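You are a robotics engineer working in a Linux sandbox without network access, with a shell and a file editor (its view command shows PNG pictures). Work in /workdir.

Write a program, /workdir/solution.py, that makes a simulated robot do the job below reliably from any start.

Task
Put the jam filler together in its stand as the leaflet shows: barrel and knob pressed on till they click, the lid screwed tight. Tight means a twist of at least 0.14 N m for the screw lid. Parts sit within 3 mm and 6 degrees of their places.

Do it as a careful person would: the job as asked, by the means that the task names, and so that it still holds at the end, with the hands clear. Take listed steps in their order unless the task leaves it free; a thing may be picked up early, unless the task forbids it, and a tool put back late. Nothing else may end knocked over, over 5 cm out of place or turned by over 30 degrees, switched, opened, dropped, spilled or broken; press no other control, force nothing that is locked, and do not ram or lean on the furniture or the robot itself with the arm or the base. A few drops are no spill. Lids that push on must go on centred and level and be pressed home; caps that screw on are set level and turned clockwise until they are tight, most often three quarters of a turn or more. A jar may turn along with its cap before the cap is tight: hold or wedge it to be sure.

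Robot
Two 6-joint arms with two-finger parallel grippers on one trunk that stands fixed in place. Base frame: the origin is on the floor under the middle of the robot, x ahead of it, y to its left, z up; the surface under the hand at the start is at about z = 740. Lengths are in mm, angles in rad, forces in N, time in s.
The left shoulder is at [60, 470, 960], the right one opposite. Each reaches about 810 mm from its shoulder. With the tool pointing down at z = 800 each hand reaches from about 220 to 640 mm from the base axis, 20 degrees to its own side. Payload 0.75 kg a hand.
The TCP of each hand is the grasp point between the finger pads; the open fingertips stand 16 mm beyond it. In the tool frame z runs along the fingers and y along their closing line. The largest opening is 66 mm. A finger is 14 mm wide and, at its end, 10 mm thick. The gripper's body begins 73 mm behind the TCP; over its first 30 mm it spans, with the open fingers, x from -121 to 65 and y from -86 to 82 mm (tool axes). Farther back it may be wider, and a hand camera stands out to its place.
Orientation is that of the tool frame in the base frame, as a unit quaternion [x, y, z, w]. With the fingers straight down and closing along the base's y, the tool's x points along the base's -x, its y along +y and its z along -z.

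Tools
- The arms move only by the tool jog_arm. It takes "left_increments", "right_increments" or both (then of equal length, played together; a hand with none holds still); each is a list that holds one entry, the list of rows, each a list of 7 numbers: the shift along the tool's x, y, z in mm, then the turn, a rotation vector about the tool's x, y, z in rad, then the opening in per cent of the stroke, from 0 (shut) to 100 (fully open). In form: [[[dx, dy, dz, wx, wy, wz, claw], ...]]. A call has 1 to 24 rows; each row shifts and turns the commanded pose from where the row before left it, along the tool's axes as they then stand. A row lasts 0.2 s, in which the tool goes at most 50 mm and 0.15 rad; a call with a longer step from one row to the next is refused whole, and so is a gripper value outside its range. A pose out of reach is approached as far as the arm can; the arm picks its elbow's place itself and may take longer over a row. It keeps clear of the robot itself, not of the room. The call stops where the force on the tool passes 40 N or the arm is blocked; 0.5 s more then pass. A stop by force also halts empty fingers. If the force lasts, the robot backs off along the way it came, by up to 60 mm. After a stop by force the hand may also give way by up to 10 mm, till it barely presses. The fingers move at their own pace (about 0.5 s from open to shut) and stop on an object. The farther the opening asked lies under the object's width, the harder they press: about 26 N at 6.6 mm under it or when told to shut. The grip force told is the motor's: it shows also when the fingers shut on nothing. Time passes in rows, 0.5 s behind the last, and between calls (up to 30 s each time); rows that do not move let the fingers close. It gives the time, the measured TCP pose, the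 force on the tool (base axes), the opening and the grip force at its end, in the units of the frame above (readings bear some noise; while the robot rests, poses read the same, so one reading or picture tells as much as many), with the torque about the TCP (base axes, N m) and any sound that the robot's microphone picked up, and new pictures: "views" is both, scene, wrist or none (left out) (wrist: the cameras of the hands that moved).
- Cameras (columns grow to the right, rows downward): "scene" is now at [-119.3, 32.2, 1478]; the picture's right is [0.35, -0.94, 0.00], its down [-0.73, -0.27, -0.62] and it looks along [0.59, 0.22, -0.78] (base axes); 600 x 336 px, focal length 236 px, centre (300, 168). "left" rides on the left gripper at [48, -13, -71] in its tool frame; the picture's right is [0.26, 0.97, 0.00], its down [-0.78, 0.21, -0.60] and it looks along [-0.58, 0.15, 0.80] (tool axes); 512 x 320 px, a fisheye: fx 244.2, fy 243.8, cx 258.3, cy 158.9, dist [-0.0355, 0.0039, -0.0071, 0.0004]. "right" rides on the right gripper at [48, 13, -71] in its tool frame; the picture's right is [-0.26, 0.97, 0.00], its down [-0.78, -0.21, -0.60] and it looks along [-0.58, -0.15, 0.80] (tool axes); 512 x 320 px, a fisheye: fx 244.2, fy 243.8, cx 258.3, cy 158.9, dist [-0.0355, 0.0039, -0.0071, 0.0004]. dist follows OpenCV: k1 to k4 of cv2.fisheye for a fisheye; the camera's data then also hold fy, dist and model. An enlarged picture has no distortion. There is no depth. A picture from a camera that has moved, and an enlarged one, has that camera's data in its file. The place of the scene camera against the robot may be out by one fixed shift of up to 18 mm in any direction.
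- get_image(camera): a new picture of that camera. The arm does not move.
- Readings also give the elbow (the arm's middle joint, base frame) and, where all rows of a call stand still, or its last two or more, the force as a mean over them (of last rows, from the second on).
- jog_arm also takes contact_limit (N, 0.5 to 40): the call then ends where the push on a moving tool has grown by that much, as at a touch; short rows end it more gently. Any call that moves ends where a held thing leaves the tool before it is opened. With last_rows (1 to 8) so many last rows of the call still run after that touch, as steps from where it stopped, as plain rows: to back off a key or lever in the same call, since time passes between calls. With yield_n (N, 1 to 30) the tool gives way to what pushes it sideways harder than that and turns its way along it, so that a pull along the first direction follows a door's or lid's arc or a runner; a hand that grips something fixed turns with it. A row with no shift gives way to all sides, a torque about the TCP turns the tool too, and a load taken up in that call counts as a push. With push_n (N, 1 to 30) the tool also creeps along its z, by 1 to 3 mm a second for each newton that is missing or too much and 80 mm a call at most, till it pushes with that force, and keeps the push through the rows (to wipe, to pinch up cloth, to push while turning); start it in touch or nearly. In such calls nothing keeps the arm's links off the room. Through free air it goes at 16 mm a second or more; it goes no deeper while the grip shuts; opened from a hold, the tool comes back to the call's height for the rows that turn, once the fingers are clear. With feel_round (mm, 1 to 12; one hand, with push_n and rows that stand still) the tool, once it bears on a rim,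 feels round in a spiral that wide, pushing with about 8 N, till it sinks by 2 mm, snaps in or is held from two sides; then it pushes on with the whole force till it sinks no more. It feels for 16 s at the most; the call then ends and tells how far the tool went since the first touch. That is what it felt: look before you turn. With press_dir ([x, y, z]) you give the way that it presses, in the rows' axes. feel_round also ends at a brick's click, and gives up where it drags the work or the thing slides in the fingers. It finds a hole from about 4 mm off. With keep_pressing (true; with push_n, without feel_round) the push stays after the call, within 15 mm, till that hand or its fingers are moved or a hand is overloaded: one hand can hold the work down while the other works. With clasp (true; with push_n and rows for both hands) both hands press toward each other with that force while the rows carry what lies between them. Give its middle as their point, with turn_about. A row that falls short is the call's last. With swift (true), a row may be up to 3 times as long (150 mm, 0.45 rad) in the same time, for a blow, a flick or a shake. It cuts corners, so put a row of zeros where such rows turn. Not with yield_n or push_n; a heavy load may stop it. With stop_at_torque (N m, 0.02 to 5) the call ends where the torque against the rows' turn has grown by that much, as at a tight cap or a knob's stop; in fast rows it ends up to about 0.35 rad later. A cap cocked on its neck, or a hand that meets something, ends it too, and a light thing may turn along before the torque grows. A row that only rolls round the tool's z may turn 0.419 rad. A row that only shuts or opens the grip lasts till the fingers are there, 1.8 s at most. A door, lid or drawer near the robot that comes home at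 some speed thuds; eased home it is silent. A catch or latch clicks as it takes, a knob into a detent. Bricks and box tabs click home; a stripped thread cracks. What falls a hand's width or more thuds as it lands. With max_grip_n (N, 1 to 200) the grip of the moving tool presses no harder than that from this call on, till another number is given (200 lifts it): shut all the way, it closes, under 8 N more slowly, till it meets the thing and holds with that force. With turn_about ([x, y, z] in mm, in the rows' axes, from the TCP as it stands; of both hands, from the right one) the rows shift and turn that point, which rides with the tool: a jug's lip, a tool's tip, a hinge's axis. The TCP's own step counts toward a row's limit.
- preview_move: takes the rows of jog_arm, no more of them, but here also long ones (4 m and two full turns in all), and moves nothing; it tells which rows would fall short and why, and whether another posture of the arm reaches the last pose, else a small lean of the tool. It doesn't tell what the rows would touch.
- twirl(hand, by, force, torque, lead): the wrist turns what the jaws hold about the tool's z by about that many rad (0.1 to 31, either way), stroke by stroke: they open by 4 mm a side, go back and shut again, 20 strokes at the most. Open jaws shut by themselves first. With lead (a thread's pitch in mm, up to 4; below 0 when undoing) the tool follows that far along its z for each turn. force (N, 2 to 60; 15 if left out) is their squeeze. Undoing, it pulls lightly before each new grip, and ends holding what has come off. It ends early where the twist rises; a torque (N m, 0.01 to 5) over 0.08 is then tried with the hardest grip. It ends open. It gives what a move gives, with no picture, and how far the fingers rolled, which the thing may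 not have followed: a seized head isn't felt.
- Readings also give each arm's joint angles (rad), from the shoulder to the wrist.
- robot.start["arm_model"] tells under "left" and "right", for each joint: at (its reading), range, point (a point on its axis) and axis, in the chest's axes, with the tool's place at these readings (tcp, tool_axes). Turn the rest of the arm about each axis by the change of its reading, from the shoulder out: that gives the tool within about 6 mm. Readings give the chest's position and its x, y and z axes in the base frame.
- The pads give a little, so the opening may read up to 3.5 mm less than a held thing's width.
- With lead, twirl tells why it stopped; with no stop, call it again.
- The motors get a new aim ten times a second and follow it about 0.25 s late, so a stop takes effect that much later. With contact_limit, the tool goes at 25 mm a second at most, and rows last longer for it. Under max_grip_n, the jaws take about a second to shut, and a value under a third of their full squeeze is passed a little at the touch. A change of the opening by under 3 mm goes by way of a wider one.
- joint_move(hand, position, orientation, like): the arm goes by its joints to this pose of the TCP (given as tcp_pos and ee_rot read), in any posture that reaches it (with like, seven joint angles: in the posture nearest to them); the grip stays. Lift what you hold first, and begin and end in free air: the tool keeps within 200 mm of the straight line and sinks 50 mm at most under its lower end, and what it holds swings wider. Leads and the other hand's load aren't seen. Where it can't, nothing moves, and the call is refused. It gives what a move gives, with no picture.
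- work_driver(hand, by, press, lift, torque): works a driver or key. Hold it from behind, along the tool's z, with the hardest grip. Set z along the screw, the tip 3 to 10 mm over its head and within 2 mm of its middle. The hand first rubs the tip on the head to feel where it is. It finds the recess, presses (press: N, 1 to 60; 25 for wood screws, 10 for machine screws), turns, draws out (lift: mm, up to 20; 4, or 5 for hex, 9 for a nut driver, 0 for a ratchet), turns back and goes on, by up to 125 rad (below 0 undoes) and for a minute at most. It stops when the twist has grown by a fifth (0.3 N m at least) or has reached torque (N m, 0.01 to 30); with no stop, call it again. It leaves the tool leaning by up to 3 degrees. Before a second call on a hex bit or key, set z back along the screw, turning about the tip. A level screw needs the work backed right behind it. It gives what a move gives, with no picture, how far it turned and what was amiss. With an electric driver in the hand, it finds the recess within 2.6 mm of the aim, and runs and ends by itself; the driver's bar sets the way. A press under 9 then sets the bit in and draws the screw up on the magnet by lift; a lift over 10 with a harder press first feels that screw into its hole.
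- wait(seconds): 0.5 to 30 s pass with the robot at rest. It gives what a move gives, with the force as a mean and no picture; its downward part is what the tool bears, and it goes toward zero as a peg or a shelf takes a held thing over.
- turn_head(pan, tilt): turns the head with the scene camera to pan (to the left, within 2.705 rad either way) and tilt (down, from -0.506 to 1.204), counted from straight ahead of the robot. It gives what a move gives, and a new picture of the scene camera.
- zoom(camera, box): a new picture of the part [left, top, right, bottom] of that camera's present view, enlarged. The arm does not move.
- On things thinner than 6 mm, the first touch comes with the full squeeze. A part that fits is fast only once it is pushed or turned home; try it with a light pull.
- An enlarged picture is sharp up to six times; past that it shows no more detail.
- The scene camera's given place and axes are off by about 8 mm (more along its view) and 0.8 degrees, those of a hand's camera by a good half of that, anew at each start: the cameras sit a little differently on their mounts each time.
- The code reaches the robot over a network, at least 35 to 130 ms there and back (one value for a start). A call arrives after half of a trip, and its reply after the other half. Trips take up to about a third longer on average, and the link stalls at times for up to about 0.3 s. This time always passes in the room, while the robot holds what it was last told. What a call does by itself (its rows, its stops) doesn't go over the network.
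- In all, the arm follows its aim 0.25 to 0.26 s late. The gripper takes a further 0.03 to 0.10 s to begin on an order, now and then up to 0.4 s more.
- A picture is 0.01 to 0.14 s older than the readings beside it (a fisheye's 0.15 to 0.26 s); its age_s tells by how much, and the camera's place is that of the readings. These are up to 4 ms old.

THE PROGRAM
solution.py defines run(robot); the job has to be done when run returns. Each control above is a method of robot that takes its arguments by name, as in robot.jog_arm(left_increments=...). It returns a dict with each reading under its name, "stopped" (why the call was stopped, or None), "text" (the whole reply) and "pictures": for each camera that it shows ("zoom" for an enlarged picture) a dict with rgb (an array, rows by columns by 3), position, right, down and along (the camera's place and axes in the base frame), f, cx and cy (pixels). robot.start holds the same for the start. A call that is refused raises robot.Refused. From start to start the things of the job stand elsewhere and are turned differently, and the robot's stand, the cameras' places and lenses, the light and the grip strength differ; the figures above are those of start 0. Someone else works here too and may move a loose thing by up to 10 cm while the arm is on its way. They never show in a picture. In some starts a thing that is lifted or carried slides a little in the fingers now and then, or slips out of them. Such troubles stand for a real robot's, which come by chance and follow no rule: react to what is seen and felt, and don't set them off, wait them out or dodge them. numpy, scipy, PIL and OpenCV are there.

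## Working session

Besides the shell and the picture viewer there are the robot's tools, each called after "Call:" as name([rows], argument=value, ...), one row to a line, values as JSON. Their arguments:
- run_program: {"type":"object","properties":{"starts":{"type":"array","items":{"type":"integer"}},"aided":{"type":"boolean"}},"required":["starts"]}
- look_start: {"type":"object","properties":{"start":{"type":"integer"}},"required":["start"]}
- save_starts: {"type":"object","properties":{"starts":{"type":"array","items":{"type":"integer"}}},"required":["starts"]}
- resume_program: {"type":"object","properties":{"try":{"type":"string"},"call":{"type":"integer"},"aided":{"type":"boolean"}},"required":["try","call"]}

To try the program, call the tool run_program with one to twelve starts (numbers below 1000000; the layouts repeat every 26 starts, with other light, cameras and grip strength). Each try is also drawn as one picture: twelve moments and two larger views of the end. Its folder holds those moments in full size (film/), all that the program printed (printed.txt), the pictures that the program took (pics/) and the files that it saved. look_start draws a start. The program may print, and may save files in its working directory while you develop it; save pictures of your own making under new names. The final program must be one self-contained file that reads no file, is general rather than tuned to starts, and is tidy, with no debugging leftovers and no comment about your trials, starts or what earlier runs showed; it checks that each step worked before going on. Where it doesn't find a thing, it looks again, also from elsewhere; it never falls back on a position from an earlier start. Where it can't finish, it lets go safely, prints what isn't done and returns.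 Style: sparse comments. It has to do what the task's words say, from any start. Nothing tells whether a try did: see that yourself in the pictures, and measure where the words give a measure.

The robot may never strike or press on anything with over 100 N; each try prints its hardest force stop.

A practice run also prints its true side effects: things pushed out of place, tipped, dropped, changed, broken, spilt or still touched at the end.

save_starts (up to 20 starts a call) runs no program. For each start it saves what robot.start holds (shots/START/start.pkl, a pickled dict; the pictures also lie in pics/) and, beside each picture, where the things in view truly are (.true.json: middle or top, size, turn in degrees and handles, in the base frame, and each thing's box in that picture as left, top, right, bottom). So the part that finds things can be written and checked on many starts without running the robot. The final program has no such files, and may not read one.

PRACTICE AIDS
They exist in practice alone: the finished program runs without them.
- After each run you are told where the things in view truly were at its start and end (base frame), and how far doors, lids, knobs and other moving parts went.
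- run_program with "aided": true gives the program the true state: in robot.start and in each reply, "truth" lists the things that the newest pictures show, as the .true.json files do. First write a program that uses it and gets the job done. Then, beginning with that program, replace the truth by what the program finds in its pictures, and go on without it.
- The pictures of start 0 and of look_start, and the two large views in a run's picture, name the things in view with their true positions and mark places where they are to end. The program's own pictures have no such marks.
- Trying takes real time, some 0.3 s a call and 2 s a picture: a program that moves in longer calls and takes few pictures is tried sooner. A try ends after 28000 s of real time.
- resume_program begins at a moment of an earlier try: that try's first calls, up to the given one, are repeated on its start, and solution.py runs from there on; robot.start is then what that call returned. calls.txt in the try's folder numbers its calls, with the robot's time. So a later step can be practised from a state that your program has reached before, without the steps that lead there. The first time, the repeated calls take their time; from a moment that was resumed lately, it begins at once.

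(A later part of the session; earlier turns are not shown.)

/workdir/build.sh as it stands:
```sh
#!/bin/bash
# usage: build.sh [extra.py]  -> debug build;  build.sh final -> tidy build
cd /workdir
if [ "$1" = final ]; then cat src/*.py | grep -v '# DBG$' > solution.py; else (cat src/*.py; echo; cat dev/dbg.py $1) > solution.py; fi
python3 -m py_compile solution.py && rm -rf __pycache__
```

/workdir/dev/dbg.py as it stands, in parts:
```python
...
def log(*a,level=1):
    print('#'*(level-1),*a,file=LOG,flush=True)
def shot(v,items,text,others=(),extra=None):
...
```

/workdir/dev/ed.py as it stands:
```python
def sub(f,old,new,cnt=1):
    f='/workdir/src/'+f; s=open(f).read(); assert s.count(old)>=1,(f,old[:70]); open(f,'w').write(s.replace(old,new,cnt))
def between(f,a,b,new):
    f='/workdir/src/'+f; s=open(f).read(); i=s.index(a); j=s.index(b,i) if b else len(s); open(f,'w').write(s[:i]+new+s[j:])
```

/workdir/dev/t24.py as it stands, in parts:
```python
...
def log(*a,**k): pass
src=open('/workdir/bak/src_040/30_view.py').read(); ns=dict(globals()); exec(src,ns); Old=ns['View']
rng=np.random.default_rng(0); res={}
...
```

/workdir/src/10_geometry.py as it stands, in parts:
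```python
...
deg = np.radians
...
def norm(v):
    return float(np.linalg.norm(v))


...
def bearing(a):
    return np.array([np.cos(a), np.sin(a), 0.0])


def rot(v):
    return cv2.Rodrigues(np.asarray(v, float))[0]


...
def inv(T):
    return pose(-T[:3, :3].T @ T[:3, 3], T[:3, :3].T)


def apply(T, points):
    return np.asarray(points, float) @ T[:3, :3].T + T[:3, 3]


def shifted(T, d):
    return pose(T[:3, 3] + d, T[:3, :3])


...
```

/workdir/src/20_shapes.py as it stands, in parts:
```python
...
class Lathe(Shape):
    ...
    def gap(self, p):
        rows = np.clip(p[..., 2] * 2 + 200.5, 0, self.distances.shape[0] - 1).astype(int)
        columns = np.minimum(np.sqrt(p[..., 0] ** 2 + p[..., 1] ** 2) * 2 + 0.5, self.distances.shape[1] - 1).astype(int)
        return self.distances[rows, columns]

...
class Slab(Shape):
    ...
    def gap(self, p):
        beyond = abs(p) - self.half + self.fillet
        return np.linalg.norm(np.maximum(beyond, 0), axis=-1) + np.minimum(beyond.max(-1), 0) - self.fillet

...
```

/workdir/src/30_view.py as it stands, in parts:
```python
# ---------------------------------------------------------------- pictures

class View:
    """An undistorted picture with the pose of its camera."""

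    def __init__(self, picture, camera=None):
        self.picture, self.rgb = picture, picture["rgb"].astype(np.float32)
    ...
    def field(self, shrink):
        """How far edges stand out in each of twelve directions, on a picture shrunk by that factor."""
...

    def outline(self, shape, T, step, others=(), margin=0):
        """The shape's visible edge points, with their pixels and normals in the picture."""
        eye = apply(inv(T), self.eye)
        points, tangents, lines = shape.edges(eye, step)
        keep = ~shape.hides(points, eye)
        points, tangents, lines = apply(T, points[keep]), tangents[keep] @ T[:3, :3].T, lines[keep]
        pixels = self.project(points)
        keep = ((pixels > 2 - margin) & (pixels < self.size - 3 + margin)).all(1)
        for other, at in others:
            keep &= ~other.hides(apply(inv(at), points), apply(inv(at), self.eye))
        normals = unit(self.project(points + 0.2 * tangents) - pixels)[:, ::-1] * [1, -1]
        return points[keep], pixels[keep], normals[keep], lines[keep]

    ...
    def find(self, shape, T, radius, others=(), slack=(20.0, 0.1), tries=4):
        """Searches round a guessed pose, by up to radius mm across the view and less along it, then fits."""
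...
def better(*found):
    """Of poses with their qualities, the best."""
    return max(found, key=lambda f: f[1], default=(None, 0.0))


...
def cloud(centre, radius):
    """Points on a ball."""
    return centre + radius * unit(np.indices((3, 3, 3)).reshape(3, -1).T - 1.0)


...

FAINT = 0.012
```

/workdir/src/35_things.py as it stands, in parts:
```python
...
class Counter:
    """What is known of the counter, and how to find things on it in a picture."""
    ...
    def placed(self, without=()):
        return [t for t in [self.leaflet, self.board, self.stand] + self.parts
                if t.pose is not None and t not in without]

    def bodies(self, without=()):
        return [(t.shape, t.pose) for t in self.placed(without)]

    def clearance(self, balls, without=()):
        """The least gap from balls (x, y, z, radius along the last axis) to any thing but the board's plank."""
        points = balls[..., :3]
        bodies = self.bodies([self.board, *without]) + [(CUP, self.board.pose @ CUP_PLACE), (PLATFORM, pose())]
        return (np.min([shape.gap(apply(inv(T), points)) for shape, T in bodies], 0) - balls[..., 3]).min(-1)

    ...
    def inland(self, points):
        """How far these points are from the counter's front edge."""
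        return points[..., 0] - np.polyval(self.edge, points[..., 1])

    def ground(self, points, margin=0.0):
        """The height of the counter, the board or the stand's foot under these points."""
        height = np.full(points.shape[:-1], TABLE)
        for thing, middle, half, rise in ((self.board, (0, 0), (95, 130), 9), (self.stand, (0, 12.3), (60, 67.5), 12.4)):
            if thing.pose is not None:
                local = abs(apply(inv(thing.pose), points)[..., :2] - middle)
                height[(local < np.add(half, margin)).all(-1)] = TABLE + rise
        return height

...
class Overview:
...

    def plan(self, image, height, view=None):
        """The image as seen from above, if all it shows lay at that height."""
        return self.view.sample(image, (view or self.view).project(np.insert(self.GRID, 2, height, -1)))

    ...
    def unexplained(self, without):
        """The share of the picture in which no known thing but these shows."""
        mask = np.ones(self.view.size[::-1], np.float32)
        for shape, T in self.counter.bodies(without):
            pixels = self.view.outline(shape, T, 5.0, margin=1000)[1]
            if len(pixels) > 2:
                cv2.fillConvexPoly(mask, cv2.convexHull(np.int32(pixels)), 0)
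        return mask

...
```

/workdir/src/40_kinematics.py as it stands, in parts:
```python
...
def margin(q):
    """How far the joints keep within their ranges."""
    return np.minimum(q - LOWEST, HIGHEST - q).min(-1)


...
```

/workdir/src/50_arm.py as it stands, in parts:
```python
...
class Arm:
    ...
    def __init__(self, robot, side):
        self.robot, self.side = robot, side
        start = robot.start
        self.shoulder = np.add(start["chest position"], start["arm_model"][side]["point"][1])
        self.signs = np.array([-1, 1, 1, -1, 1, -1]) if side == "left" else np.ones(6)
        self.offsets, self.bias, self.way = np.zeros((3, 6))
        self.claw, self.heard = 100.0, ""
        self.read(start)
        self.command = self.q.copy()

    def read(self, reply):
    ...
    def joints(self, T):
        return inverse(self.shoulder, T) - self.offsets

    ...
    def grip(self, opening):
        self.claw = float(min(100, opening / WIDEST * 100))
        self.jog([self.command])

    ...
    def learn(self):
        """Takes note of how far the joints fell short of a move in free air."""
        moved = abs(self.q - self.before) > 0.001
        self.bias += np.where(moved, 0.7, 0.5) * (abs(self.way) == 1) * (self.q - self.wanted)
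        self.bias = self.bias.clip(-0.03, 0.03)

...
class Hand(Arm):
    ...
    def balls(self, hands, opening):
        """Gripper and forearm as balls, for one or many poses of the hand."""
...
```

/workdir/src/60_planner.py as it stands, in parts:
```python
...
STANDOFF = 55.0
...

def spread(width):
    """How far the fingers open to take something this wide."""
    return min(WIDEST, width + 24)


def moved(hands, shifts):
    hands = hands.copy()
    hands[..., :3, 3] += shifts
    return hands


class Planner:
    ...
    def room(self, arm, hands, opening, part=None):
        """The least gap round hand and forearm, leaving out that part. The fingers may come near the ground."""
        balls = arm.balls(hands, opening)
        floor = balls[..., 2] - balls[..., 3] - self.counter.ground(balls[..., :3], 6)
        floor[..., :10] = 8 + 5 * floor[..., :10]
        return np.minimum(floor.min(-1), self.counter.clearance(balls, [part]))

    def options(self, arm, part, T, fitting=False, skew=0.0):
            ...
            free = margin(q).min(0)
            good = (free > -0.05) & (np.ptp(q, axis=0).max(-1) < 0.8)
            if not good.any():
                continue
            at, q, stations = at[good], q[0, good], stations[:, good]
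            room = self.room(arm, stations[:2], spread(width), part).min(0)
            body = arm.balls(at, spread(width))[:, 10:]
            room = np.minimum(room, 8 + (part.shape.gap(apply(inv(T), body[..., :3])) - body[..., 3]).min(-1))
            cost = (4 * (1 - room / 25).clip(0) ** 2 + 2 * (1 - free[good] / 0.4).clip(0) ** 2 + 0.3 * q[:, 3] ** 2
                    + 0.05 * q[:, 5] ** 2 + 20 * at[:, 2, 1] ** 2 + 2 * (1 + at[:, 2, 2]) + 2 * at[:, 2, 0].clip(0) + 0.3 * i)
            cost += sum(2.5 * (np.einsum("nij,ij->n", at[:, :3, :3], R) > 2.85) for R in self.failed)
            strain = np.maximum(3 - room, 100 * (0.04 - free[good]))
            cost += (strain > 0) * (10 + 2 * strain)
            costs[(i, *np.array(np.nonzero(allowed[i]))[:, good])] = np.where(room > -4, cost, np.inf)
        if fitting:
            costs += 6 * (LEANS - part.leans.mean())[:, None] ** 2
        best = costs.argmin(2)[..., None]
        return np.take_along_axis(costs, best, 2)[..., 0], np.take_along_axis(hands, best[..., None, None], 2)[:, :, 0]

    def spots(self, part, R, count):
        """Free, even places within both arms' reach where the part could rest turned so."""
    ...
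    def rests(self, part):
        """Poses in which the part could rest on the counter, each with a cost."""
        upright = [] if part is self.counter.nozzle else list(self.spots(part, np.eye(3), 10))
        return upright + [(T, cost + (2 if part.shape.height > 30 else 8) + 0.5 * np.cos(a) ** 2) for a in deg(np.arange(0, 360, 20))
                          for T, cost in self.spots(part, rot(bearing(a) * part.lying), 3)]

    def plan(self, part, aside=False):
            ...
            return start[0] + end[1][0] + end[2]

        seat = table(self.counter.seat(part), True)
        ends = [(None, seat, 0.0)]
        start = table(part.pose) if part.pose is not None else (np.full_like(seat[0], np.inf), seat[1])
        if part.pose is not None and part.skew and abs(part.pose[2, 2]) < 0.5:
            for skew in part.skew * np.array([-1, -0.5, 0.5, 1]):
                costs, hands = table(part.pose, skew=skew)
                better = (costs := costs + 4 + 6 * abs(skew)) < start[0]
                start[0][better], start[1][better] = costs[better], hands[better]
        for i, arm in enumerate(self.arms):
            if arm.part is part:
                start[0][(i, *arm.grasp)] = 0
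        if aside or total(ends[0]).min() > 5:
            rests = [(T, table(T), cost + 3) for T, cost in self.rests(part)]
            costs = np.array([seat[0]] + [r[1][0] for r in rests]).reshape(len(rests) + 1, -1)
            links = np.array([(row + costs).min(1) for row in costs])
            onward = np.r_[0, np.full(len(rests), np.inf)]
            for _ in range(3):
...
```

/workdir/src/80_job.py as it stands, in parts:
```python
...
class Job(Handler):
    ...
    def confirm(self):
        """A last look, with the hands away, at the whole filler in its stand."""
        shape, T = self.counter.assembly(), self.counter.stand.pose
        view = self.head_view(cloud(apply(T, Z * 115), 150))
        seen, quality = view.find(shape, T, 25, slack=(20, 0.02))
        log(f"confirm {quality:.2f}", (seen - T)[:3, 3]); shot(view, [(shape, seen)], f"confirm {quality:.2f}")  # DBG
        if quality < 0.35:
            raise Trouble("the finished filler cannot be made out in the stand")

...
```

```bash
cd /workdir; python3 dev/summ.py 041; grep -h "tight after" runs/041_*/log.txt
```

```text
041_start164 F24.2 sur0.7pis cal0.66rig sig0.14fir loa0.64 ass0.45 ins0.69bar 
    | noz:L40> **TROUBLE the nozzle is not where it was** | noz:L-130> | noz:R40 i-0.1 | bar:L0> | bar:R10 snap@9 i1.5 | pis:L120> | pis:R70> | pis:R10 i0.4 | lid:L10> | lid:R10 i6.8 str0/27 T131/0.26 i0.2 | col:R30 i-1.2 | kno:R20 snap@low i-1.2 DONE
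041_start165 F28.4 sur0.72bar cal0.72rig sig0.22fir loa0.61 ass0.68 ins0.71noz 
    | noz:L-30> | noz:R40 **REPLAN the nozzle lies otherwise than it seemed** | noz:R40 i0.2 | bar:L0> | bar:R10 snap@15 i0.7 | pis:L20> | pis:R10 i0.8 | lid:R20 i7.2 str0/27 T131/0.31 i0.1 | col:R30 i-1.1 | kno:R20 snap@low i-1.6 DONE
041_start166 F33.3 sur0.74boa cal0.74lef sig0.73lid loa0.73 ass0.65 ins0.68lid 
    | noz:R40 i-0.2 | bar:R20 snap@15 i0.3 | pis:R20 i0.6 | lid:L0> | lid:R10 i7.0 str0/27 T131/0.25 i-0.2 | col:L10> | col:R10 i-0.4 | kno:L10> | kno:R20 snap@low i-0.9 DONE
041_start167 F20.8 sur0.66bar cal0.73rig sig0.67pis loa0.72 ass0.52 ins0.68pis 
    | noz:L40 i-0.3 | bar:L30> | bar:R10 snap@12 i1.1 | pis:R10 i0.8 | lid:L10> | lid:R10 i7.0 str0/27 T132/0.27 i1.2 | col:R10 route-2 i-1.7 | kno:R30 snap@low i-2.1 DONE
041_start168 F24.4 sur0.64bar cal0.75lef sig0.44fir loa0.66 ass0.59 ins0.65lid 
    | noz:L70> | noz:R40 i-0.1 | bar:L120> | bar:R70> | bar:R10 snap@12 i0.4 | pis:R20 i-0.7 | lid:L0> | lid:R20 i6.9 str0/27 T131/0.34 i0.7 | col:R20 i-0.9 | kno:L0> | kno:R20 snap@low i-1.7 DONE
041_start169 F33.4 sur0.68noz cal0.74lef sig0.66noz loa0.72 ass0.64 ins0.62lid 
    | noz:L40> | noz:R40 i0.0 | bar:L10> | bar:R10 snap@12 i-0.1 | pis:R10 i0.1 | lid:L0> | lid:R10 i5.9 str0/27 T131/0.29 i-0.1 | col:L20> | col:R10 i-1.3 | kno:L30> | kno:R20 snap@low i-2.0 DONE
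041_start170 F30.4 sur0.72boa cal0.72rig sig0.71lid loa0.69 ass0.61 ins0.67lid 
    | noz:R40 i0.0 | bar:L10> | bar:R10 snap@12 i0.1 | pis:L10> | pis:R10 i0.4 | lid:L10> | lid:R20 i6.1 str0/27 T131/0.25 i-0.2 | col:L20> | col:R10 i-0.4 | kno:R30 snap@low i-0.7 DONE
041_start171 F30.9 sur0.71bar cal0.63rig sig0.66lid loa0.68 ass0.62 ins0.62lid 
    | noz:L20 i0.2 | bar:L10 snap@9 i0.9 | pis:R20 i-0.9 | lid:L10 i8.1 stl0/27 T131/0.27 i0.4 | col:L10 i-0.4 | kno:L20 snap@low i-0.9 DONE
041_start172 F33.0 sur0.7bar cal0.62rig sig0.63fir loa0.64 ass0.62 ins0.6lid 
    | noz:L70> | noz:R40 i-0.1 | bar:L10> | bar:R10 snap@12 i0.6 | pis:L0> | pis:R20 i-0.7 | lid:L0> | lid:R20 i7.3 str0/27 T131/0.30 i-0.1 | col:R30 i-1.9 | kno:R30 snap@low i-0.3 DONE
041_start173 F20.9 sur0.58kno cal0.7rig sig0.04fir loa0.71 ass0.66 ins0.66lid 
    | noz:L70> | noz:R40 i-0.0 | bar:L20> | bar:R10 **TROUBLE the barrel is not where it was** | bar:R10 snap@12 i0.2 | pis:L0> | pis:R20 i0.3 | lid:L10> route-4 | lid:R20 i6.1 str0/27 T131/0.30 i-0.1 | col:L10> | col:R20 i-1.2 | kno:L10> | kno:R20 snap@low i-1.5 DONE
041_start174 F25.0 sur0.68bar cal0.59rig sig0.63fir loa0.63 ass0.61 ins0.69lid 
    | noz:L-40> | noz:R40 i-0.2 | bar:L0> **TROUBLE the left arm was stopped (stopped (left hand): the held thing ** | bar:L80> | bar:L60> | bar:R10 snap@12 i0.6 | pis:L10> | pis:R10 i0.8 | lid:L20> | lid:R20 i6.5 str0/27 T131/0.31 i-0.3 | col:R30 i-1.4 | kno:L-40> | kno:R20 snap@low i-1.8 DONE
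041_start175 F32.4 sur0.69noz cal0.73lef sig0.13fir loa0.71 ass0.65 ins0.64lid 
    | noz:L40 **REPLAN the nozzle lies otherwise than it seemed** | noz:L-50> | noz:R40 i0.1 | bar:R10 snap@12 i0.4 | pis:L0> | pis:R10 i0.3 | lid:L10> | lid:R20 i7.3 str0/27 T131/0.29 i0.1 | col:L10> | col:R10 i-1.0 | kno:L40> | kno:R20 snap@low i-1.0 DONE
 tight after 131 twist 0.26 idle 0.04
 tight after 131 twist 0.31 idle 0.04
 tight after 131 twist 0.25 idle 0.05
 tight after 132 twist 0.27 idle 0.05
 tight after 131 twist 0.34 idle 0.04
 tight after 131 twist 0.29 idle 0.04
 tight after 131 twist 0.25 idle 0.05
 tight after 131 twist 0.27 idle 0.04
 tight after 131 twist 0.30 idle 0.03
 tight after 131 twist 0.30 idle 0.03
 tight after 131 twist 0.31 idle 0.03
 tight after 131 twist 0.29 idle 0.05
```

View /workdir/runs/041_start174/film.png

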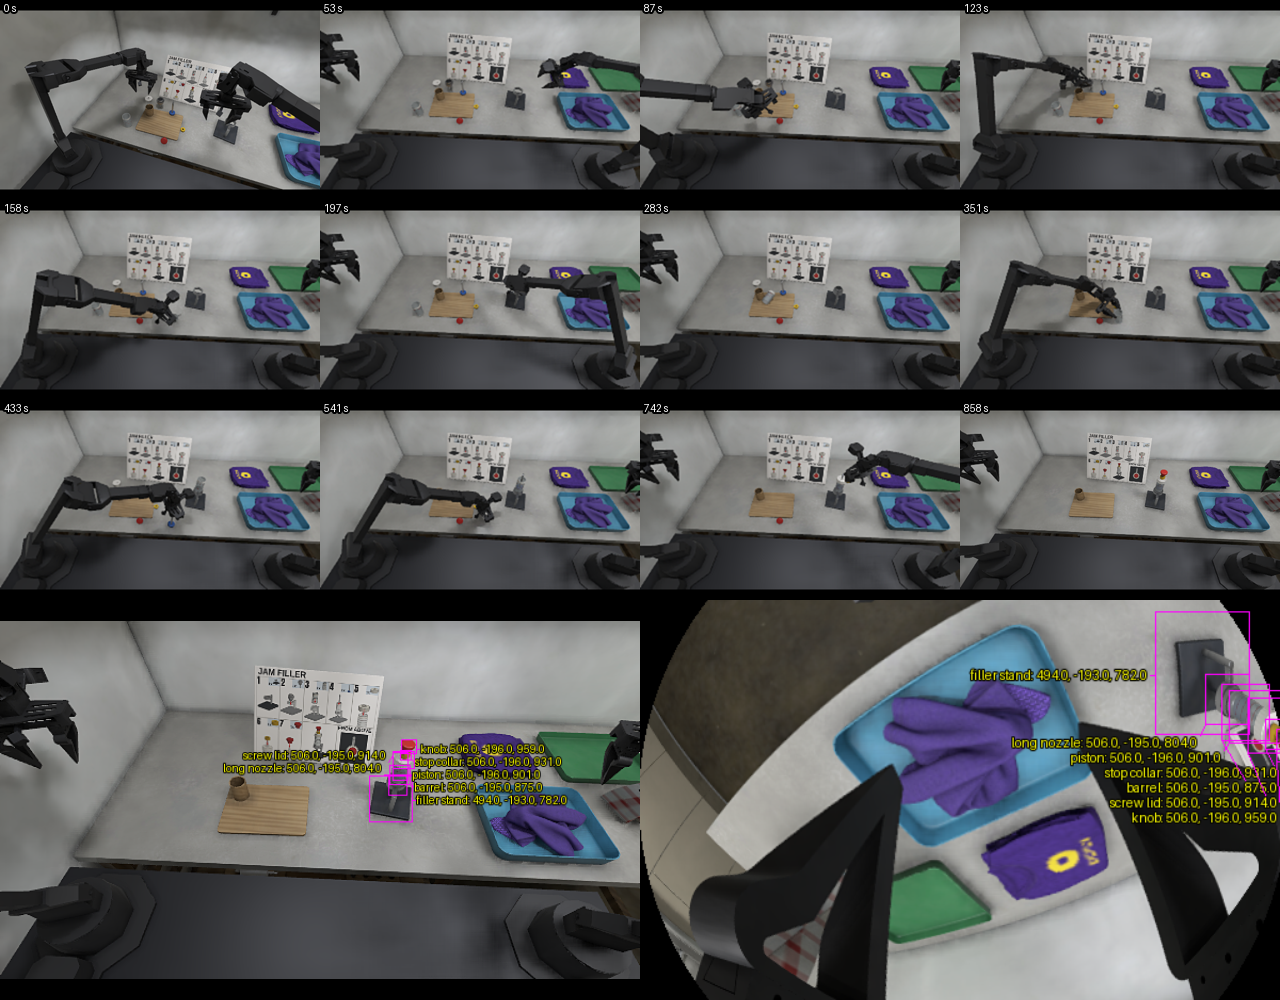

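```bash
cd /workdir; cat src/*.py | grep -v '# DBG$' > /tmp/final.py; wc /tmp/final.py; awk 'length>125{print FILENAME": "FNR": "length}' /tmp/final.py | wc -l; awk 'length>125{print FNR": "$0}' /tmp/final.py; grep -n '#' /tmp/final.py | grep -v '# -----'; cat dev/ed.py
```

```text
 1877 11681 95338 /tmp/final.py
16
400:             patches = np.array([cv2.warpAffine(layer, shift, size.tolist(), flags=cv2.INTER_NEAREST) for layer in self.field(shrink)])
704:         return self.inland(centre) > -25 and all(t.shape.gap(apply(inv(t.pose), core)).min() > 0 for t in self.placed([thing]))
816:                 shown = len(view.outline(shape, T, 3.0, others)[0]) / max(1, len(view.outline(shape, T, 3.0, margin=1000)[0]))
992:                 if abs(command - self.command).max() < parts and all(norm(s[:3]) < 48 and norm(s[3:]) < 0.148 for s in steps):
1101:         picture = self.robot.zoom(camera=self.side, box=[*corner.tolist(), *(corner + 2 * half).tolist()])["pictures"]["zoom"]
1193:             stations = np.array([at, moved(at, -STANDOFF * at[:, :3, 2]), moved(at, Z * (part.entry + 30 if fitting else 40))])
1204:                     + 0.05 * q[:, 5] ** 2 + 20 * at[:, 2, 1] ** 2 + 2 * (1 + at[:, 2, 2]) + 2 * at[:, 2, 0].clip(0) + 0.3 * i)
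1226:         score = np.where(room > 10, room.clip(0, 55) - 0.3 * far.clip(570) + 0.3 * counter.inland(grid).clip(0, 110), -np.inf)
1237:         return upright + [(T, cost + (2 if part.shape.height > 30 else 8) + 0.5 * np.cos(a) ** 2) for a in deg(np.arange(0, 360, 20))
1269:             ends = ends[aside:] + [(T, found, min(cost, 50) if aside else cost) for (T, found, _), cost in zip(rests, onward[1:])]
1296:                 good = (margin(arm.joints(moved(hands, Z * 9))) > 0.03) & (self.counter.clearance(arm.balls(hands, 36)[:, 10:]) > 10)
1465:         for turn, pitch, roll in deg([(0, 12, 0), (30, 28, -45), (-30, 28, 45), (0, 38, 0), (0, 20, 70), (0, 20, -70), (0, 25, 0)]):
1512:             out = [(offsets / deg([1, 1, 1, 3, 3, 3])).ravel(), x[12:15] / 12, x[15:18] / deg(0.6), (x - start)[20::3] / deg(1.5)]
1560:         arm.grip(max(np.linspace(spread(width), width + 10, 3), key=lambda opening: min(6, self.planner.room(arm, hand, opening, part))))
1712:         view = arm.look([cloud(apply(counter.stand.pose, Z * (counter.top - 20)), 60), cloud(apply(part.pose, part.shape.centre), part.shape.reach + 8)])
1717:         seen, quality = better(*(view.find(part.shape, shifted(seat, Z * rise), 6, others, slack=(3, 0.08)) for rise in (0, 6)))
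def sub(f,old,new,cnt=1):
    f='/workdir/src/'+f; s=open(f).read(); assert s.count(old)>=1,(f,old[:70]); open(f,'w').write(s.replace(old,new,cnt))
def between(f,a,b,new):
    f='/workdir/src/'+f; s=open(f).read(); i=s.index(a); j=s.index(b,i) if b else len(s); open(f,'w').write(s[:i]+new+s[j:])
```

```bash
cd /workdir; cat > dev/lint.py <<'E'
import ast,sys,builtins,re,collections
src=open(sys.argv[1]).read(); tree=ast.parse(src)
words=collections.Counter(re.findall(r'\w+',src))
defined=set(dir(builtins))
for n in ast.walk(tree):
    if isinstance(n,(ast.FunctionDef,ast.ClassDef)):
        defined.add(n.name)
        if words[n.name]<2 and n.name!='run': print('unused def',n.name)
    if isinstance(n,ast.Name) and isinstance(n.ctx,ast.Store): defined.add(n.id)
    if isinstance(n,ast.arg): defined.add(n.arg)
    if isinstance(n,ast.alias): defined.add((n.asname or n.name).split('.')[0]); 
    if isinstance(n,ast.ExceptHandler) and n.name: defined.add(n.name)
for n in ast.walk(tree):
    if isinstance(n,ast.Name) and n.id not in defined: print('undefined',n.id,n.lineno)
top={t.id for n in tree.body if isinstance(n,ast.Assign) for t in ast.walk(n) if isinstance(t,ast.Name) and isinstance(t.ctx,ast.Store)}|{n.name for n in tree.body if isinstance(n,(ast.FunctionDef,ast.ClassDef))}
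for t in top:
    if words[t]<2 and t!='run': print('unused top',t)
for f in ast.walk(tree):
    if isinstance(f,ast.FunctionDef):
        st={n.id for n in ast.walk(f) if isinstance(n,ast.Name) and isinstance(n.ctx,ast.Store)}|{a.arg for a in f.args.args}
        ld={n.id for n in ast.walk(f) if isinstance(n,ast.Name) and isinstance(n.ctx,ast.Load)}
        if u:=st-ld-{'_','self'}: print('unused local',f.name,u)
        if s:=(st&top)-{'_'}: print('shadows',f.name,s)
stores={n.attr for n in ast.walk(tree) if isinstance(n,ast.Attribute) and isinstance(n.ctx,ast.Store)}
loads={n.attr for n in ast.walk(tree) if isinstance(n,ast.Attribute) and isinstance(n.ctx,ast.Load)}
print('attrs never read',stores-loads)
E
python3 dev/lint.py /tmp/final.py
```

```text
shadows pose {'p'}
shadows hand_balls {'y'}
shadows summits {'i'}
shadows inverse {'y', 'lean'}
shadows gap {'p'}
shadows holds {'p'}
shadows edges {'p', 'i'}
shadows gap {'p'}
shadows holds {'p'}
shadows edges {'i'}
shadows __init__ {'i'}
shadows edges {'i'}
shadows gap {'p'}
shadows slopes {'i'}
shadows outline {'margin'}
shadows sweep {'y'}
shadows nearest_edges {'spread'}
shadows fit {'spread'}
shadows search {'spread'}
shadows assembly {'p'}
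shadows ground {'margin'}
shadows front_edge {'y'}
shadows busy_places {'p'}
shadows coloured_places {'p', 'i'}
shadows find_leaflet {'y'}
shadows best {'spread'}
shadows find_at {'p'}
shadows jog {'i'}
shadows learn {'moved'}
shadows line {'i'}
shadows pixels {'y'}
shadows balls {'lean'}
shadows options {'i'}
shadows spots {'y'}
shadows rests {'upright'}
shadows plan {'better', 'i'}
shadows route {'i'}
shadows head_view {'i'}
shadows map_counter {'y'}
shadows seek {'y'}
shadows adjust {'p'}
unused local confirm {'seen'}
shadows unpack {'p'}
attrs never read set()
```

```bash
cd /workdir; cat > /tmp/e.py <<'E'
exec(open('/workdir/dev/ed.py').read())
import re
f='30_view.py'
sub(f,'''

FAINT = 0.012
''','')
sub(f,'''# ---------------------------------------------------------------- pictures

''','''# ---------------------------------------------------------------- pictures

FAINT = 0.012


''')
sub(f,'''            patches = np.array([cv2.warpAffine(layer, shift, size.tolist(), flags=cv2.INTER_NEAREST) for layer in self.field(shrink)])
''','''            patches = np.array([cv2.warpAffine(layer, shift, size.tolist(), flags=cv2.INTER_NEAREST)
                                for layer in self.field(shrink)])
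''')
sub(f,'others=(), margin=0):','others=(), beyond=0):')
sub(f,'(pixels > 2 - margin) & (pixels < self.size - 3 + margin)','(pixels > 2 - beyond) & (pixels < self.size - 3 + beyond)')
f='35_things.py'
sub(f,'5.0, margin=1000)','5.0, beyond=1000)')
sub(f,'points, margin=0.0):','points, border=0.0):')
sub(f,'np.add(half, margin)','np.add(half, border)')
sub(f,'''        return self.inland(centre) > -25 and all(t.shape.gap(apply(inv(t.pose), core)).min() > 0 for t in self.placed([thing]))
''','''        return self.inland(centre) > -25 and all(shape.gap(apply(inv(at), core)).min() > 0
                                                 for shape, at in self.bodies([thing]))
''')
sub(f,'''                shown = len(view.outline(shape, T, 3.0, others)[0]) / max(1, len(view.outline(shape, T, 3.0, margin=1000)[0]))
''','''                whole = len(view.outline(shape, T, 3.0, beyond=1000)[0])
                shown = len(view.outline(shape, T, 3.0, others)[0]) / max(1, whole)
''')
f='50_arm.py'
sub(f,'''                if abs(command - self.command).max() < parts and all(norm(s[:3]) < 48 and norm(s[3:]) < 0.148 for s in steps):
''','''                short = all(norm(s[:3]) < 48 and norm(s[3:]) < 0.148 for s in steps)
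                if short and abs(command - self.command).max() < parts:
''')
sub(f,'''        picture = self.robot.zoom(camera=self.side, box=[*corner.tolist(), *(corner + 2 * half).tolist()])["pictures"]["zoom"]
''','''        picture = self.robot.zoom(camera=self.side, box=np.r_[corner, corner + 2 * half].tolist())["pictures"]["zoom"]
''')
sub(f,'''        moved = abs(self.q - self.before) > 0.001
        self.bias += np.where(moved, 0.7, 0.5)''','''        stirred = abs(self.q - self.before) > 0.001
        self.bias += np.where(stirred, 0.7, 0.5)''')
sub(f,'''        self.command = self.q.copy()
''','''        self.command = self.before = self.wanted = self.q
''')
f='60_planner.py'
sub(f,'def spread(width):','def gape(width):')
for g in ('60_planner.py','80_job.py'):
    p='/workdir/src/'+g; s=open(p).read(); open(p,'w').write(re.sub(r'\bspread\(','gape(',s))
sub(f,'''            stations = np.array([at, moved(at, -STANDOFF * at[:, :3, 2]), moved(at, Z * (part.entry + 30 if fitting else 40))])
''','''            lift = Z * (part.entry + 30 if fitting else 40)
            stations = np.array([at, moved(at, -STANDOFF * at[:, :3, 2]), moved(at, lift)])
''')
sub(f,'''            cost = (4 * (1 - room / 25).clip(0) ** 2 + 2 * (1 - free[good] / 0.4).clip(0) ** 2 + 0.3 * q[:, 3] ** 2
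                    + 0.05 * q[:, 5] ** 2 + 20 * at[:, 2, 1] ** 2 + 2 * (1 + at[:, 2, 2]) + 2 * at[:, 2, 0].clip(0) + 0.3 * i)
''','''            cost = (4 * (1 - room / 25).clip(0) ** 2 + 2 * (1 - free[good] / 0.4).clip(0) ** 2
                    + 0.3 * q[:, 3] ** 2 + 0.05 * q[:, 5] ** 2
                    + 20 * at[:, 2, 1] ** 2 + 2 * (1 + at[:, 2, 2]) + 2 * at[:, 2, 0].clip(0) + 0.3 * i)
''')
sub(f,'''        score = np.where(room > 10, room.clip(0, 55) - 0.3 * far.clip(570) + 0.3 * counter.inland(grid).clip(0, 110), -np.inf)
''','''        score = room.clip(0, 55) - 0.3 * far.clip(570) + 0.3 * counter.inland(grid).clip(0, 110)
        score[room <= 10] = -np.inf
''')
between(f,'        upright = [] if part is','    def plan(','''        standing = [] if part is self.counter.nozzle else list(self.spots(part, np.eye(3), 10))
        lying = [(T, cost + (2 if part.shape.height > 30 else 8) + 0.5 * np.cos(a) ** 2)
                 for a in deg(np.arange(0, 360, 20)) for T, cost in self.spots(part, rot(bearing(a) * part.lying), 3)]
        return standing + lying

''')
sub(f,'''                better = (costs := costs + 4 + 6 * abs(skew)) < start[0]
                start[0][better], start[1][better] = costs[better], hands[better]
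''','''                costs += 4 + 6 * abs(skew)
                cheaper = costs < start[0]
                start[0][cheaper], start[1][cheaper] = costs[cheaper], hands[cheaper]
''')
sub(f,'''            ends = ends[aside:] + [(T, found, min(cost, 50) if aside else cost) for (T, found, _), cost in zip(rests, onward[1:])]
''','''            ends = ends[aside:] + [(T, found, min(cost, 50) if aside else cost)
                                   for (T, found, _), cost in zip(rests, onward[1:])]
''')
sub(f,'''                good = (margin(arm.joints(moved(hands, Z * 9))) > 0.03) & (self.counter.clearance(arm.balls(hands, 36)[:, 10:]) > 10)
''','''                good = margin(arm.joints(moved(hands, Z * 9))) > 0.03
                good &= self.counter.clearance(arm.balls(hands, 36)[:, 10:]) > 10
''')
f='70_workplace.py'
sub(f,'''        for turn, pitch, roll in deg([(0, 12, 0), (30, 28, -45), (-30, 28, 45), (0, 38, 0), (0, 20, 70), (0, 20, -70), (0, 25, 0)]):
''','''        for turn, pitch, roll in deg([(0, 12, 0), (30, 28, -45), (-30, 28, 45), (0, 38, 0),
                                      (0, 20, 70), (0, 20, -70), (0, 25, 0)]):
''')
sub(f,'''x[15:18] / deg(0.6), (x - start)[20::3] / deg(1.5)]
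''','''x[15:18] / deg(0.6),
                   (x - start)[20::3] / deg(1.5)]
''')
f='80_job.py'
sub(f,'''        arm.grip(max(np.linspace(gape(width), width + 10, 3), key=lambda opening: min(6, self.planner.room(arm, hand, opening, part))))
''','''        openings = np.linspace(gape(width), width + 10, 3)
        arm.grip(max(openings, key=lambda opening: min(6, self.planner.room(arm, hand, opening, part))))
''')
sub(f,'''Z * (counter.top - 20)), 60), cloud(apply(part.pose''','''Z * (counter.top - 20)), 60),
                         cloud(apply(part.pose''')
sub(f,'''        seen, quality = better(*(view.find(part.shape, shifted(seat, Z * rise), 6, others, slack=(3, 0.08)) for rise in (0, 6)))
''','''        seen, quality = better(*(view.find(part.shape, shifted(seat, Z * rise), 6, others, slack=(3, 0.08))
                                 for rise in (0, 6)))
''')
sub(f,'''        seen, quality = view.find(shape, T, 25, slack=(20, 0.02))
        log(f"confirm {quality:.2f}", (seen - T)[:3, 3]); shot(view, [(shape, seen)], f"confirm {quality:.2f}")  # DBG
        if quality < 0.35:
''','''        seen, quality = view.find(shape, T, 25, slack=(20, 0.02))  # DBG
        log(f"confirm {quality:.2f}", (seen - T)[:3, 3]); shot(view, [(shape, seen)], f"confirm {quality:.2f}")  # DBG
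        if view.find(shape, T, 25, slack=(20, 0.02))[1] < 0.35:
''')
E
python3 /tmp/e.py; grep -n "margin=" dev/*.py src/*.py; cat src/*.py | grep -v '# DBG$' > /tmp/final.py; python3 dev/lint.py /tmp/final.py | grep -v "{'[a-z]'}\|{'., '.'}"; awk 'length>125{print FNR": "$0}' /tmp/final.py; grep -n -B3 -A2 '^# ------' /tmp/final.py | head -90; cat dev/drop.py; cat dev/dbg.py
```

```text
dev/sol_023.py:357:    def outline(self, shape, T, step, others=(), margin=0):
dev/sol_023.py:614:    def ground(self, points, margin=0.0):
dev/sol_023.py:679:            pixels = self.view.outline(shape, T, 5.0, margin=1000)[1]
shadows inverse {'lean', 'y'}
shadows edges {'i', 'p'}
shadows coloured_places {'i', 'p'}
shadows balls {'lean'}
attrs never read set()
22-    """A step did not work."""
23-
24-
25:# ---------------------------------------------------------------- geometry
26-
27-def unit(v):
--
102-    return pose(A[:3, 3] + s * (B[:3, 3] - A[:3, 3]), A[:3, :3] @ rot(s * rotvec(inv(A) @ B)))
103-
104-
105:# ---------------------------------------------------------------- shapes
106-
107-class Shape:
--
323-    return np.array([(x, s * (opening / 2 + y), z, r) for x, y, z, r in finger for s in (1, -1)]
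324-                    + [(0, y, -90, 28) for y in (-66, -33, 0, 33, 66)] + [(46, y, -88, 28) for y in (-14, 14)]
325-                    + [(x, 0, -104, 34) for x in (-38, -68, -98)] + [(0, 0, z, 42) for z in (-130, -165, -200)])
326:# ---------------------------------------------------------------- pictures
327-
328-FAINT = 0.012
--
516-    return [(score[rows[i], columns[i]], shifts[[columns[i], rows[i]]]) for i in order]
517-
518-
519:# ---------------------------------------------------------------- things
520-
521-def leaning(tilts, count):
--
864-        return T, quality - 0.1
865-
866-
867:# ---------------------------------------------------------------- kinematics
868-
869-JOINT_AXES = (Z, Y, Y, Z, Y, Z)
--
911-    return rot(Z * heading) @ rot(Y * (np.pi - pitch))
912-
913-
914:# ---------------------------------------------------------------- one arm
915-
916-WIDEST = 66.0
--
1146-        return np.concatenate([points, radii], -1)
1147-
1148-
1149:# ---------------------------------------------------------------- planning
1150-
1151-PINCH = np.array([2.0, 0.0, 10.0])
--
1341-        return best[1]
1342-
1343-
1344:# ---------------------------------------------------------------- moving about and looking
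1345-
1346-class Workplace:
--
1543-        return result.cost
1544-
1545-
1546:# ---------------------------------------------------------------- taking and putting down
1547-
1548-class Replan(Trouble):
--
1636-        part.pose = self.counter.rocked(part, part.pose, part.lying if part.tilt > deg(45) else 0)
1637-
1638-
1639:# ---------------------------------------------------------------- the job
1640-
1641-class Job(Handler):
_go=Hand.go; _rng=np.random.default_rng(int(time.time()*1000)%100000+os.getpid()); _dropped=set()
def go(self,q):
    p=self.part
    if p and p.name not in _dropped and abs(q-self.q).max()>0.15 and _rng.random()<0.55:
        _dropped.add(p.name); s=_rng.uniform(0.1,0.8); a=self.command+s*(q-self.command); b=self.command+min(1,s+0.25)*(q-self.command)
        self.jog([a]); log('NOTE drop',p.name,apply(self.hand@self.held,p.shape.centre))
        self.claw=100.0
        try: self.jog([b])
        finally: self.claw=0.0
        self.jog([b])
    _go(self,q)
Hand.go=go
import pickle, os, time, sys, traceback, glob
from PIL import Image
np.set_printoptions(precision=1, suppress=True, linewidth=200)
LOG=open('log.txt','a'); SHOTS=[0]; CALLS=[0]; KEEP=True
def log(*a,level=1):
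    print('#'*(level-1),*a,file=LOG,flush=True)
def shot(v,items,text,others=(),extra=None):
    SHOTS[0]+=1; n=SHOTS[0]
    im=v.rgb.astype(np.uint8).copy()
    for s,T in items:
        P,px,nn,l=v.outline(s,T,max(1.3,s.reach/35),others)
        if len(P)==0: continue
        o,w=v.nearest_edges(px,nn,l,1.4,1.0)
        for p,ww in zip(px,w): cv2.circle(im,tuple(np.round(p*16).astype(int)),16,(0,255,0) if ww>0.3 else (255,0,255),-1,cv2.LINE_AA,4)
    if im.shape[1]==512: im=np.ascontiguousarray(im)
    cv2.putText(im,f'{n} {text}',(3,22),0,0.8,(255,255,0),2,cv2.LINE_AA)
    Image.fromarray(im).save(f's{n:03d}.jpg',quality=88)
    if KEEP: pickle.dump((v.picture,v.camera,extra,text),open(f's{n:03d}.pkl','wb'))
    log(f'   [s{n}]',level=2)
class Counting:
    def __init__(s,robot): s._r=robot
    def __getattr__(s,k):
        f=getattr(s._r,k)
        if k in('start','Refused'): return f
        def g(**a):
            CALLS[0]+=1
            return f(**a)
        return g
def dump(o):
    d={}
    for k,v in vars(o).items():
        if k in('robot','reply','shape','rims','planner','arms','counter','scene','parts','sightings','first_pictures') or isinstance(v,Thing): continue
        d[k]=[t.name for t in v] if k=='built' else v
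    if isinstance(o,Hand): d['part']=o.part.name if o.part else None
    return d
def checkpoint(job,name,**extra):
    c=job.counter
    state=dict(job=dump(job),arms=[dump(a) for a in job.arms],counter=dump(c),things={t.name:(t.pose,t.glimpse,getattr(t,'clicked',None)) for t in [c.leaflet,c.board,c.stand]+c.parts},extra=extra,calls=CALLS[0],start={k:v for k,v in job.robot.start.items()} if 'arm_model' in job.robot.start else START[0])
    pickle.dump(state,open(f'cp{CALLS[0]:03d}_{name}.pkl','wb')); log('checkpoint',name,CALLS[0])
START=[None]
def restore(robot,f):
    from types import SimpleNamespace
    st=pickle.load(open(glob.glob('/workdir/runs/'+f)[0],'rb')); START[0]=st['start']; CALLS[0]=st['calls']
    job=Job(SimpleNamespace(start=st['start'])); c=job.counter; job.robot=robot
    vars(job).update(st['job']); vars(c).update(st['counter']); c.built=[getattr(c,n) for n in c.built]
    for n,(T,g,k) in st['things'].items(): t=getattr(c,n); t.pose,t.glimpse,t.clicked=T,g,k
    for a,d in zip(job.arms,st['arms']):
        vars(a).update(d); a.robot=robot; a.part=getattr(c,a.part) if a.part else None; a.read(robot.start)
    return job,st['extra']
```

```bash
cd /workdir; printf '\n\n' >> src/25_models.py; cat src/*.py | grep -v '# DBG$' | grep -n -B3 'pictures$' | head; ./build.sh dev/drop.py
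```

```text
325-                    + [(x, 0, -104, 34) for x in (-38, -68, -98)] + [(0, 0, z, 42) for z in (-130, -165, -200)])
326-
327-
328:# ---------------------------------------------------------------- pictures
```

Call:
run_program(starts=[176,177,178,179,180,181,182,183])

```text
start 176: the program ran to its end; ended at 1319 s after 896 calls; force stops 1, the hardest at 40 N; side effects: none; picture: runs/042_start176/film.png
truly, at the start (base frame, mm): filler stand middle [407.0, -249.0, 782.0], turned -5.0 degrees; long nozzle middle [529.0, 151.0, 790.0], turned -14.0 degrees; piston middle [449.0, 196.0, 805.0], turned 130.0 degrees; stop collar middle [532.0, 267.0, 755.0], turned -13.0 degrees; barrel middle [301.0, 309.0, 780.0], turned 102.0 degrees; screw lid middle [316.0, 141.0, 751.0], turned -157.0 degrees; knob middle [477.0, -55.0, 751.0], turned 76.0 degrees; drying board middle [451.0, 136.0, 777.0], turned -88.0 degrees
truly, at the end (base frame, mm): filler stand middle [407.0, -249.0, 782.0], turned -5.0 degrees; long nozzle middle [405.0, -262.0, 804.0], turned 166.0 degrees; piston middle [405.0, -262.0, 901.0], turned -32.0 degrees; stop collar middle [405.0, -262.0, 931.0], turned -3.0 degrees; barrel middle [405.0, -262.0, 875.0], turned -26.0 degrees; screw lid middle [405.0, -262.0, 914.0], turned 154.0 degrees; knob middle [405.0, -262.0, 959.0], turned 65.0 degrees
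The jam filler is put together.

start 177: the program ran to its end; ended at 1216 s after 842 calls; force stops 0; side effects: fill piston on the floor; picture: runs/042_start177/film.png
truly, at the start (base frame, mm): filler stand middle [508.0, -204.0, 782.0], turned 120.0 degrees; long nozzle middle [539.0, 76.0, 781.0], turned -100.0 degrees; piston middle [555.0, -51.0, 796.0], turned -15.0 degrees; stop collar middle [299.0, 113.0, 746.0], turned -44.0 degrees; barrel middle [537.0, 384.0, 780.0], turned -173.0 degrees; screw lid middle [397.0, 40.0, 760.0], turned 47.0 degrees; knob middle [601.0, 225.0, 751.0], turned -48.0 degrees; drying board middle [440.0, 150.0, 777.0], turned -90.0 degrees
truly, at the end (base frame, mm): filler stand middle [508.0, -204.0, 782.0], turned 120.0 degrees; long nozzle middle [518.0, -198.0, 804.0], turned 16.0 degrees; piston middle [160.0, 392.0, 12.0], turned 100.0 degrees; stop collar middle [299.0, 113.0, 746.0], turned -44.0 degrees; barrel middle [517.0, -198.0, 876.0], turned -133.0 degrees; screw lid middle [396.0, 40.0, 760.0], turned 47.0 degrees; knob middle [601.0, 225.0, 751.0], turned -48.0 degrees
Stopped, as the piston is not to be seen. Not fitted: piston, lid, collar, knob.

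start 178: the program ran to its end; ended at 1424 s after 303 calls; force stops 0; side effects: none; picture: runs/042_start178/film.png
truly, at the start (base frame, mm): filler stand middle [551.0, -173.0, 782.0], turned 12.0 degrees; long nozzle middle [379.0, 118.0, 781.0], turned -55.0 degrees; piston middle [462.0, 433.0, 752.0], turned 4.0 degrees; stop collar middle [563.0, 114.0, 755.0], turned -135.0 degrees; barrel middle [629.0, 373.0, 763.0], turned 133.0 degrees; screw lid middle [352.0, 312.0, 751.0], turned -90.0 degrees; knob middle [499.0, 17.0, 751.0], turned -20.0 degrees; drying board middle [490.0, 200.0, 777.0], turned -90.0 degrees
truly, at the end (base frame, mm): filler stand middle [551.0, -173.0, 782.0], turned 12.0 degrees; long nozzle middle [660.0, 74.0, 757.0], turned -109.0 degrees; piston middle [462.0, 433.0, 752.0], turned 4.0 degrees; stop collar middle [563.0, 114.0, 755.0], turned -135.0 degrees; barrel middle [629.0, 373.0, 763.0], turned 133.0 degrees; screw lid middle [352.0, 312.0, 751.0], turned -90.0 degrees; knob middle [499.0, 17.0, 751.0], turned -20.0 degrees
Stopped, as no hand can bring the nozzle to the stand. Not fitted: nozzle, barrel, piston, lid, collar, knob.

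start 179: the program ran to its end; ended at 1161 s after 906 calls; force stops 0; side effects: none; picture: runs/042_start179/film.png
truly, at the start (base frame, mm): filler stand middle [375.0, -180.0, 782.0], turned -81.0 degrees; long nozzle middle [554.0, -24.0, 781.0], turned 4.0 degrees; piston middle [597.0, 175.0, 796.0], turned -141.0 degrees; stop collar middle [293.0, 330.0, 746.0], turned -174.0 degrees; barrel middle [465.0, 119.0, 789.0], turned -155.0 degrees; screw lid middle [389.0, 312.0, 760.0], turned 126.0 degrees; knob middle [476.0, 197.0, 760.0], turned -3.0 degrees; drying board middle [440.0, 200.0, 777.0], turned -90.0 degrees
truly, at the end (base frame, mm): filler stand middle [375.0, -180.0, 782.0], turned -81.0 degrees; long nozzle middle [362.0, -183.0, 804.0], turned -96.0 degrees; piston middle [362.0, -183.0, 902.0], turned -75.0 degrees; stop collar middle [362.0, -183.0, 931.0], turned -180.0 degrees; barrel middle [362.0, -183.0, 875.0], turned 36.0 degrees; screw lid middle [362.0, -183.0, 914.0], turned 37.0 degrees; knob middle [362.0, -183.0, 959.0], turned -44.0 degrees
The jam filler is put together.

start 180: the program ran to its end; ended at 1110 s after 826 calls; force stops 0; side effects: fill piston on the floor; picture: runs/042_start180/film.png
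truly, at the start (base frame, mm): filler stand middle [431.0, -155.0, 782.0], turned 130.0 degrees; long nozzle middle [390.0, 315.0, 790.0], turned 44.0 degrees; piston middle [312.0, 93.0, 796.0], turned -112.0 degrees; stop collar middle [488.0, 362.0, 746.0], turned -156.0 degrees; barrel middle [434.0, 205.0, 789.0], turned -152.0 degrees; screw lid middle [389.0, 107.0, 760.0], turned -132.0 degrees; knob middle [494.0, -2.0, 751.0], turned -25.0 degrees; drying board middle [440.0, 200.0, 777.0], turned -90.0 degrees
truly, at the end (base frame, mm): filler stand middle [431.0, -155.0, 782.0], turned 130.0 degrees; long nozzle middle [440.0, -147.0, 804.0], turned 121.0 degrees; piston middle [259.0, -120.0, 12.0], turned 76.0 degrees; stop collar middle [488.0, 362.0, 746.0], turned -156.0 degrees; barrel middle [440.0, -147.0, 875.0], turned -128.0 degrees; screw lid middle [389.0, 107.0, 760.0], turned -132.0 degrees; knob middle [494.0, -2.0, 751.0], turned -25.0 degrees
Stopped, as the piston is not to be seen. Not fitted: piston, lid, collar, knob.

start 181: the program ran to its end; ended at 949 s after 763 calls; force stops 0; side effects: none; picture: runs/042_start181/film.png
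truly, at the start (base frame, mm): filler stand middle [527.0, -149.0, 782.0], turned 103.0 degrees; long nozzle middle [564.0, 134.0, 790.0], turned 108.0 degrees; piston middle [356.0, 315.0, 796.0], turned 123.0 degrees; stop collar middle [464.0, 254.0, 755.0], turned -107.0 degrees; barrel middle [530.0, 333.0, 780.0], turned -63.0 degrees; screw lid middle [377.0, 169.0, 756.0], turned -79.0 degrees; knob middle [488.0, 52.0, 760.0], turned 110.0 degrees; drying board middle [490.0, 150.0, 777.0], turned -90.0 degrees
truly, at the end (base frame, mm): filler stand middle [526.0, -149.0, 782.0], turned 103.0 degrees; long nozzle middle [538.0, -146.0, 804.0], turned 176.0 degrees; piston middle [538.0, -146.0, 901.0], turned -130.0 degrees; stop collar middle [538.0, -146.0, 931.0], turned -172.0 degrees; barrel middle [538.0, -146.0, 875.0], turned -161.0 degrees; screw lid middle [538.0, -146.0, 914.0], turned -106.0 degrees; knob middle [538.0, -146.0, 959.0], turned 96.0 degrees
The jam filler is put together.

start 182: the program ran to its end; ended at 2267 s after 596 calls; force stops 0; side effects: fill barrel on the floor; picture: runs/042_start182/film.png
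truly, at the start (base frame, mm): filler stand middle [434.0, -158.0, 782.0], turned -121.0 degrees; long nozzle middle [534.0, 315.0, 781.0], turned 104.0 degrees; piston middle [477.0, -25.0, 796.0], turned 44.0 degrees; stop collar middle [600.0, 58.0, 751.0], turned -106.0 degrees; barrel middle [338.0, 176.0, 763.0], turned 79.0 degrees; screw lid middle [389.0, 319.0, 751.0], turned 1.0 degrees; knob middle [353.0, 69.0, 751.0], turned 69.0 degrees; drying board middle [501.0, 160.0, 777.0], turned -93.0 degrees
truly, at the end (base frame, mm): filler stand middle [434.0, -158.0, 782.0], turned -121.0 degrees; long nozzle middle [424.0, -151.0, 804.0], turned 100.0 degrees; piston middle [477.0, -25.0, 796.0], turned 44.0 degrees; stop collar middle [600.0, 58.0, 751.0], turned -106.0 degrees; barrel middle [377.0, -1.0, 23.0], turned -63.0 degrees; screw lid middle [389.0, 319.0, 751.0], turned 1.0 degrees; knob middle [343.0, 78.0, 751.0], turned 76.0 degrees
Stopped, as the barrel is not where it was. Not fitted: barrel, piston, lid, collar, knob.

start 183: the program ran to its end; ended at 1198 s after 829 calls; force stops 0; side effects: none; picture: runs/042_start183/film.png
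truly, at the start (base frame, mm): filler stand middle [498.0, -99.0, 782.0], turned -91.0 degrees; long nozzle middle [531.0, 422.0, 781.0], turned 64.0 degrees; piston middle [409.0, 314.0, 805.0], turned -121.0 degrees; stop collar middle [374.0, 451.0, 746.0], turned 4.0 degrees; barrel middle [418.0, 155.0, 789.0], turned 10.0 degrees; screw lid middle [309.0, 190.0, 751.0], turned 38.0 degrees; knob middle [554.0, 76.0, 751.0], turned -31.0 degrees; drying board middle [440.0, 250.0, 777.0], turned -90.0 degrees; filler leaflet middle [736.0, 84.0, 873.0], turned -85.0 degrees
truly, at the end (base frame, mm): filler stand middle [498.0, -99.0, 782.0], turned -91.0 degrees; long nozzle middle [486.0, -99.0, 804.0], turned 88.0 degrees; piston middle [486.0, -100.0, 901.0], turned 128.0 degrees; stop collar middle [486.0, -100.0, 931.0], turned -85.0 degrees; barrel middle [486.0, -99.0, 875.0], turned -127.0 degrees; screw lid middle [486.0, -99.0, 914.0], turned 38.0 degrees; knob middle [486.0, -100.0, 959.0], turned -43.0 degrees
The jam filler is put together.
```

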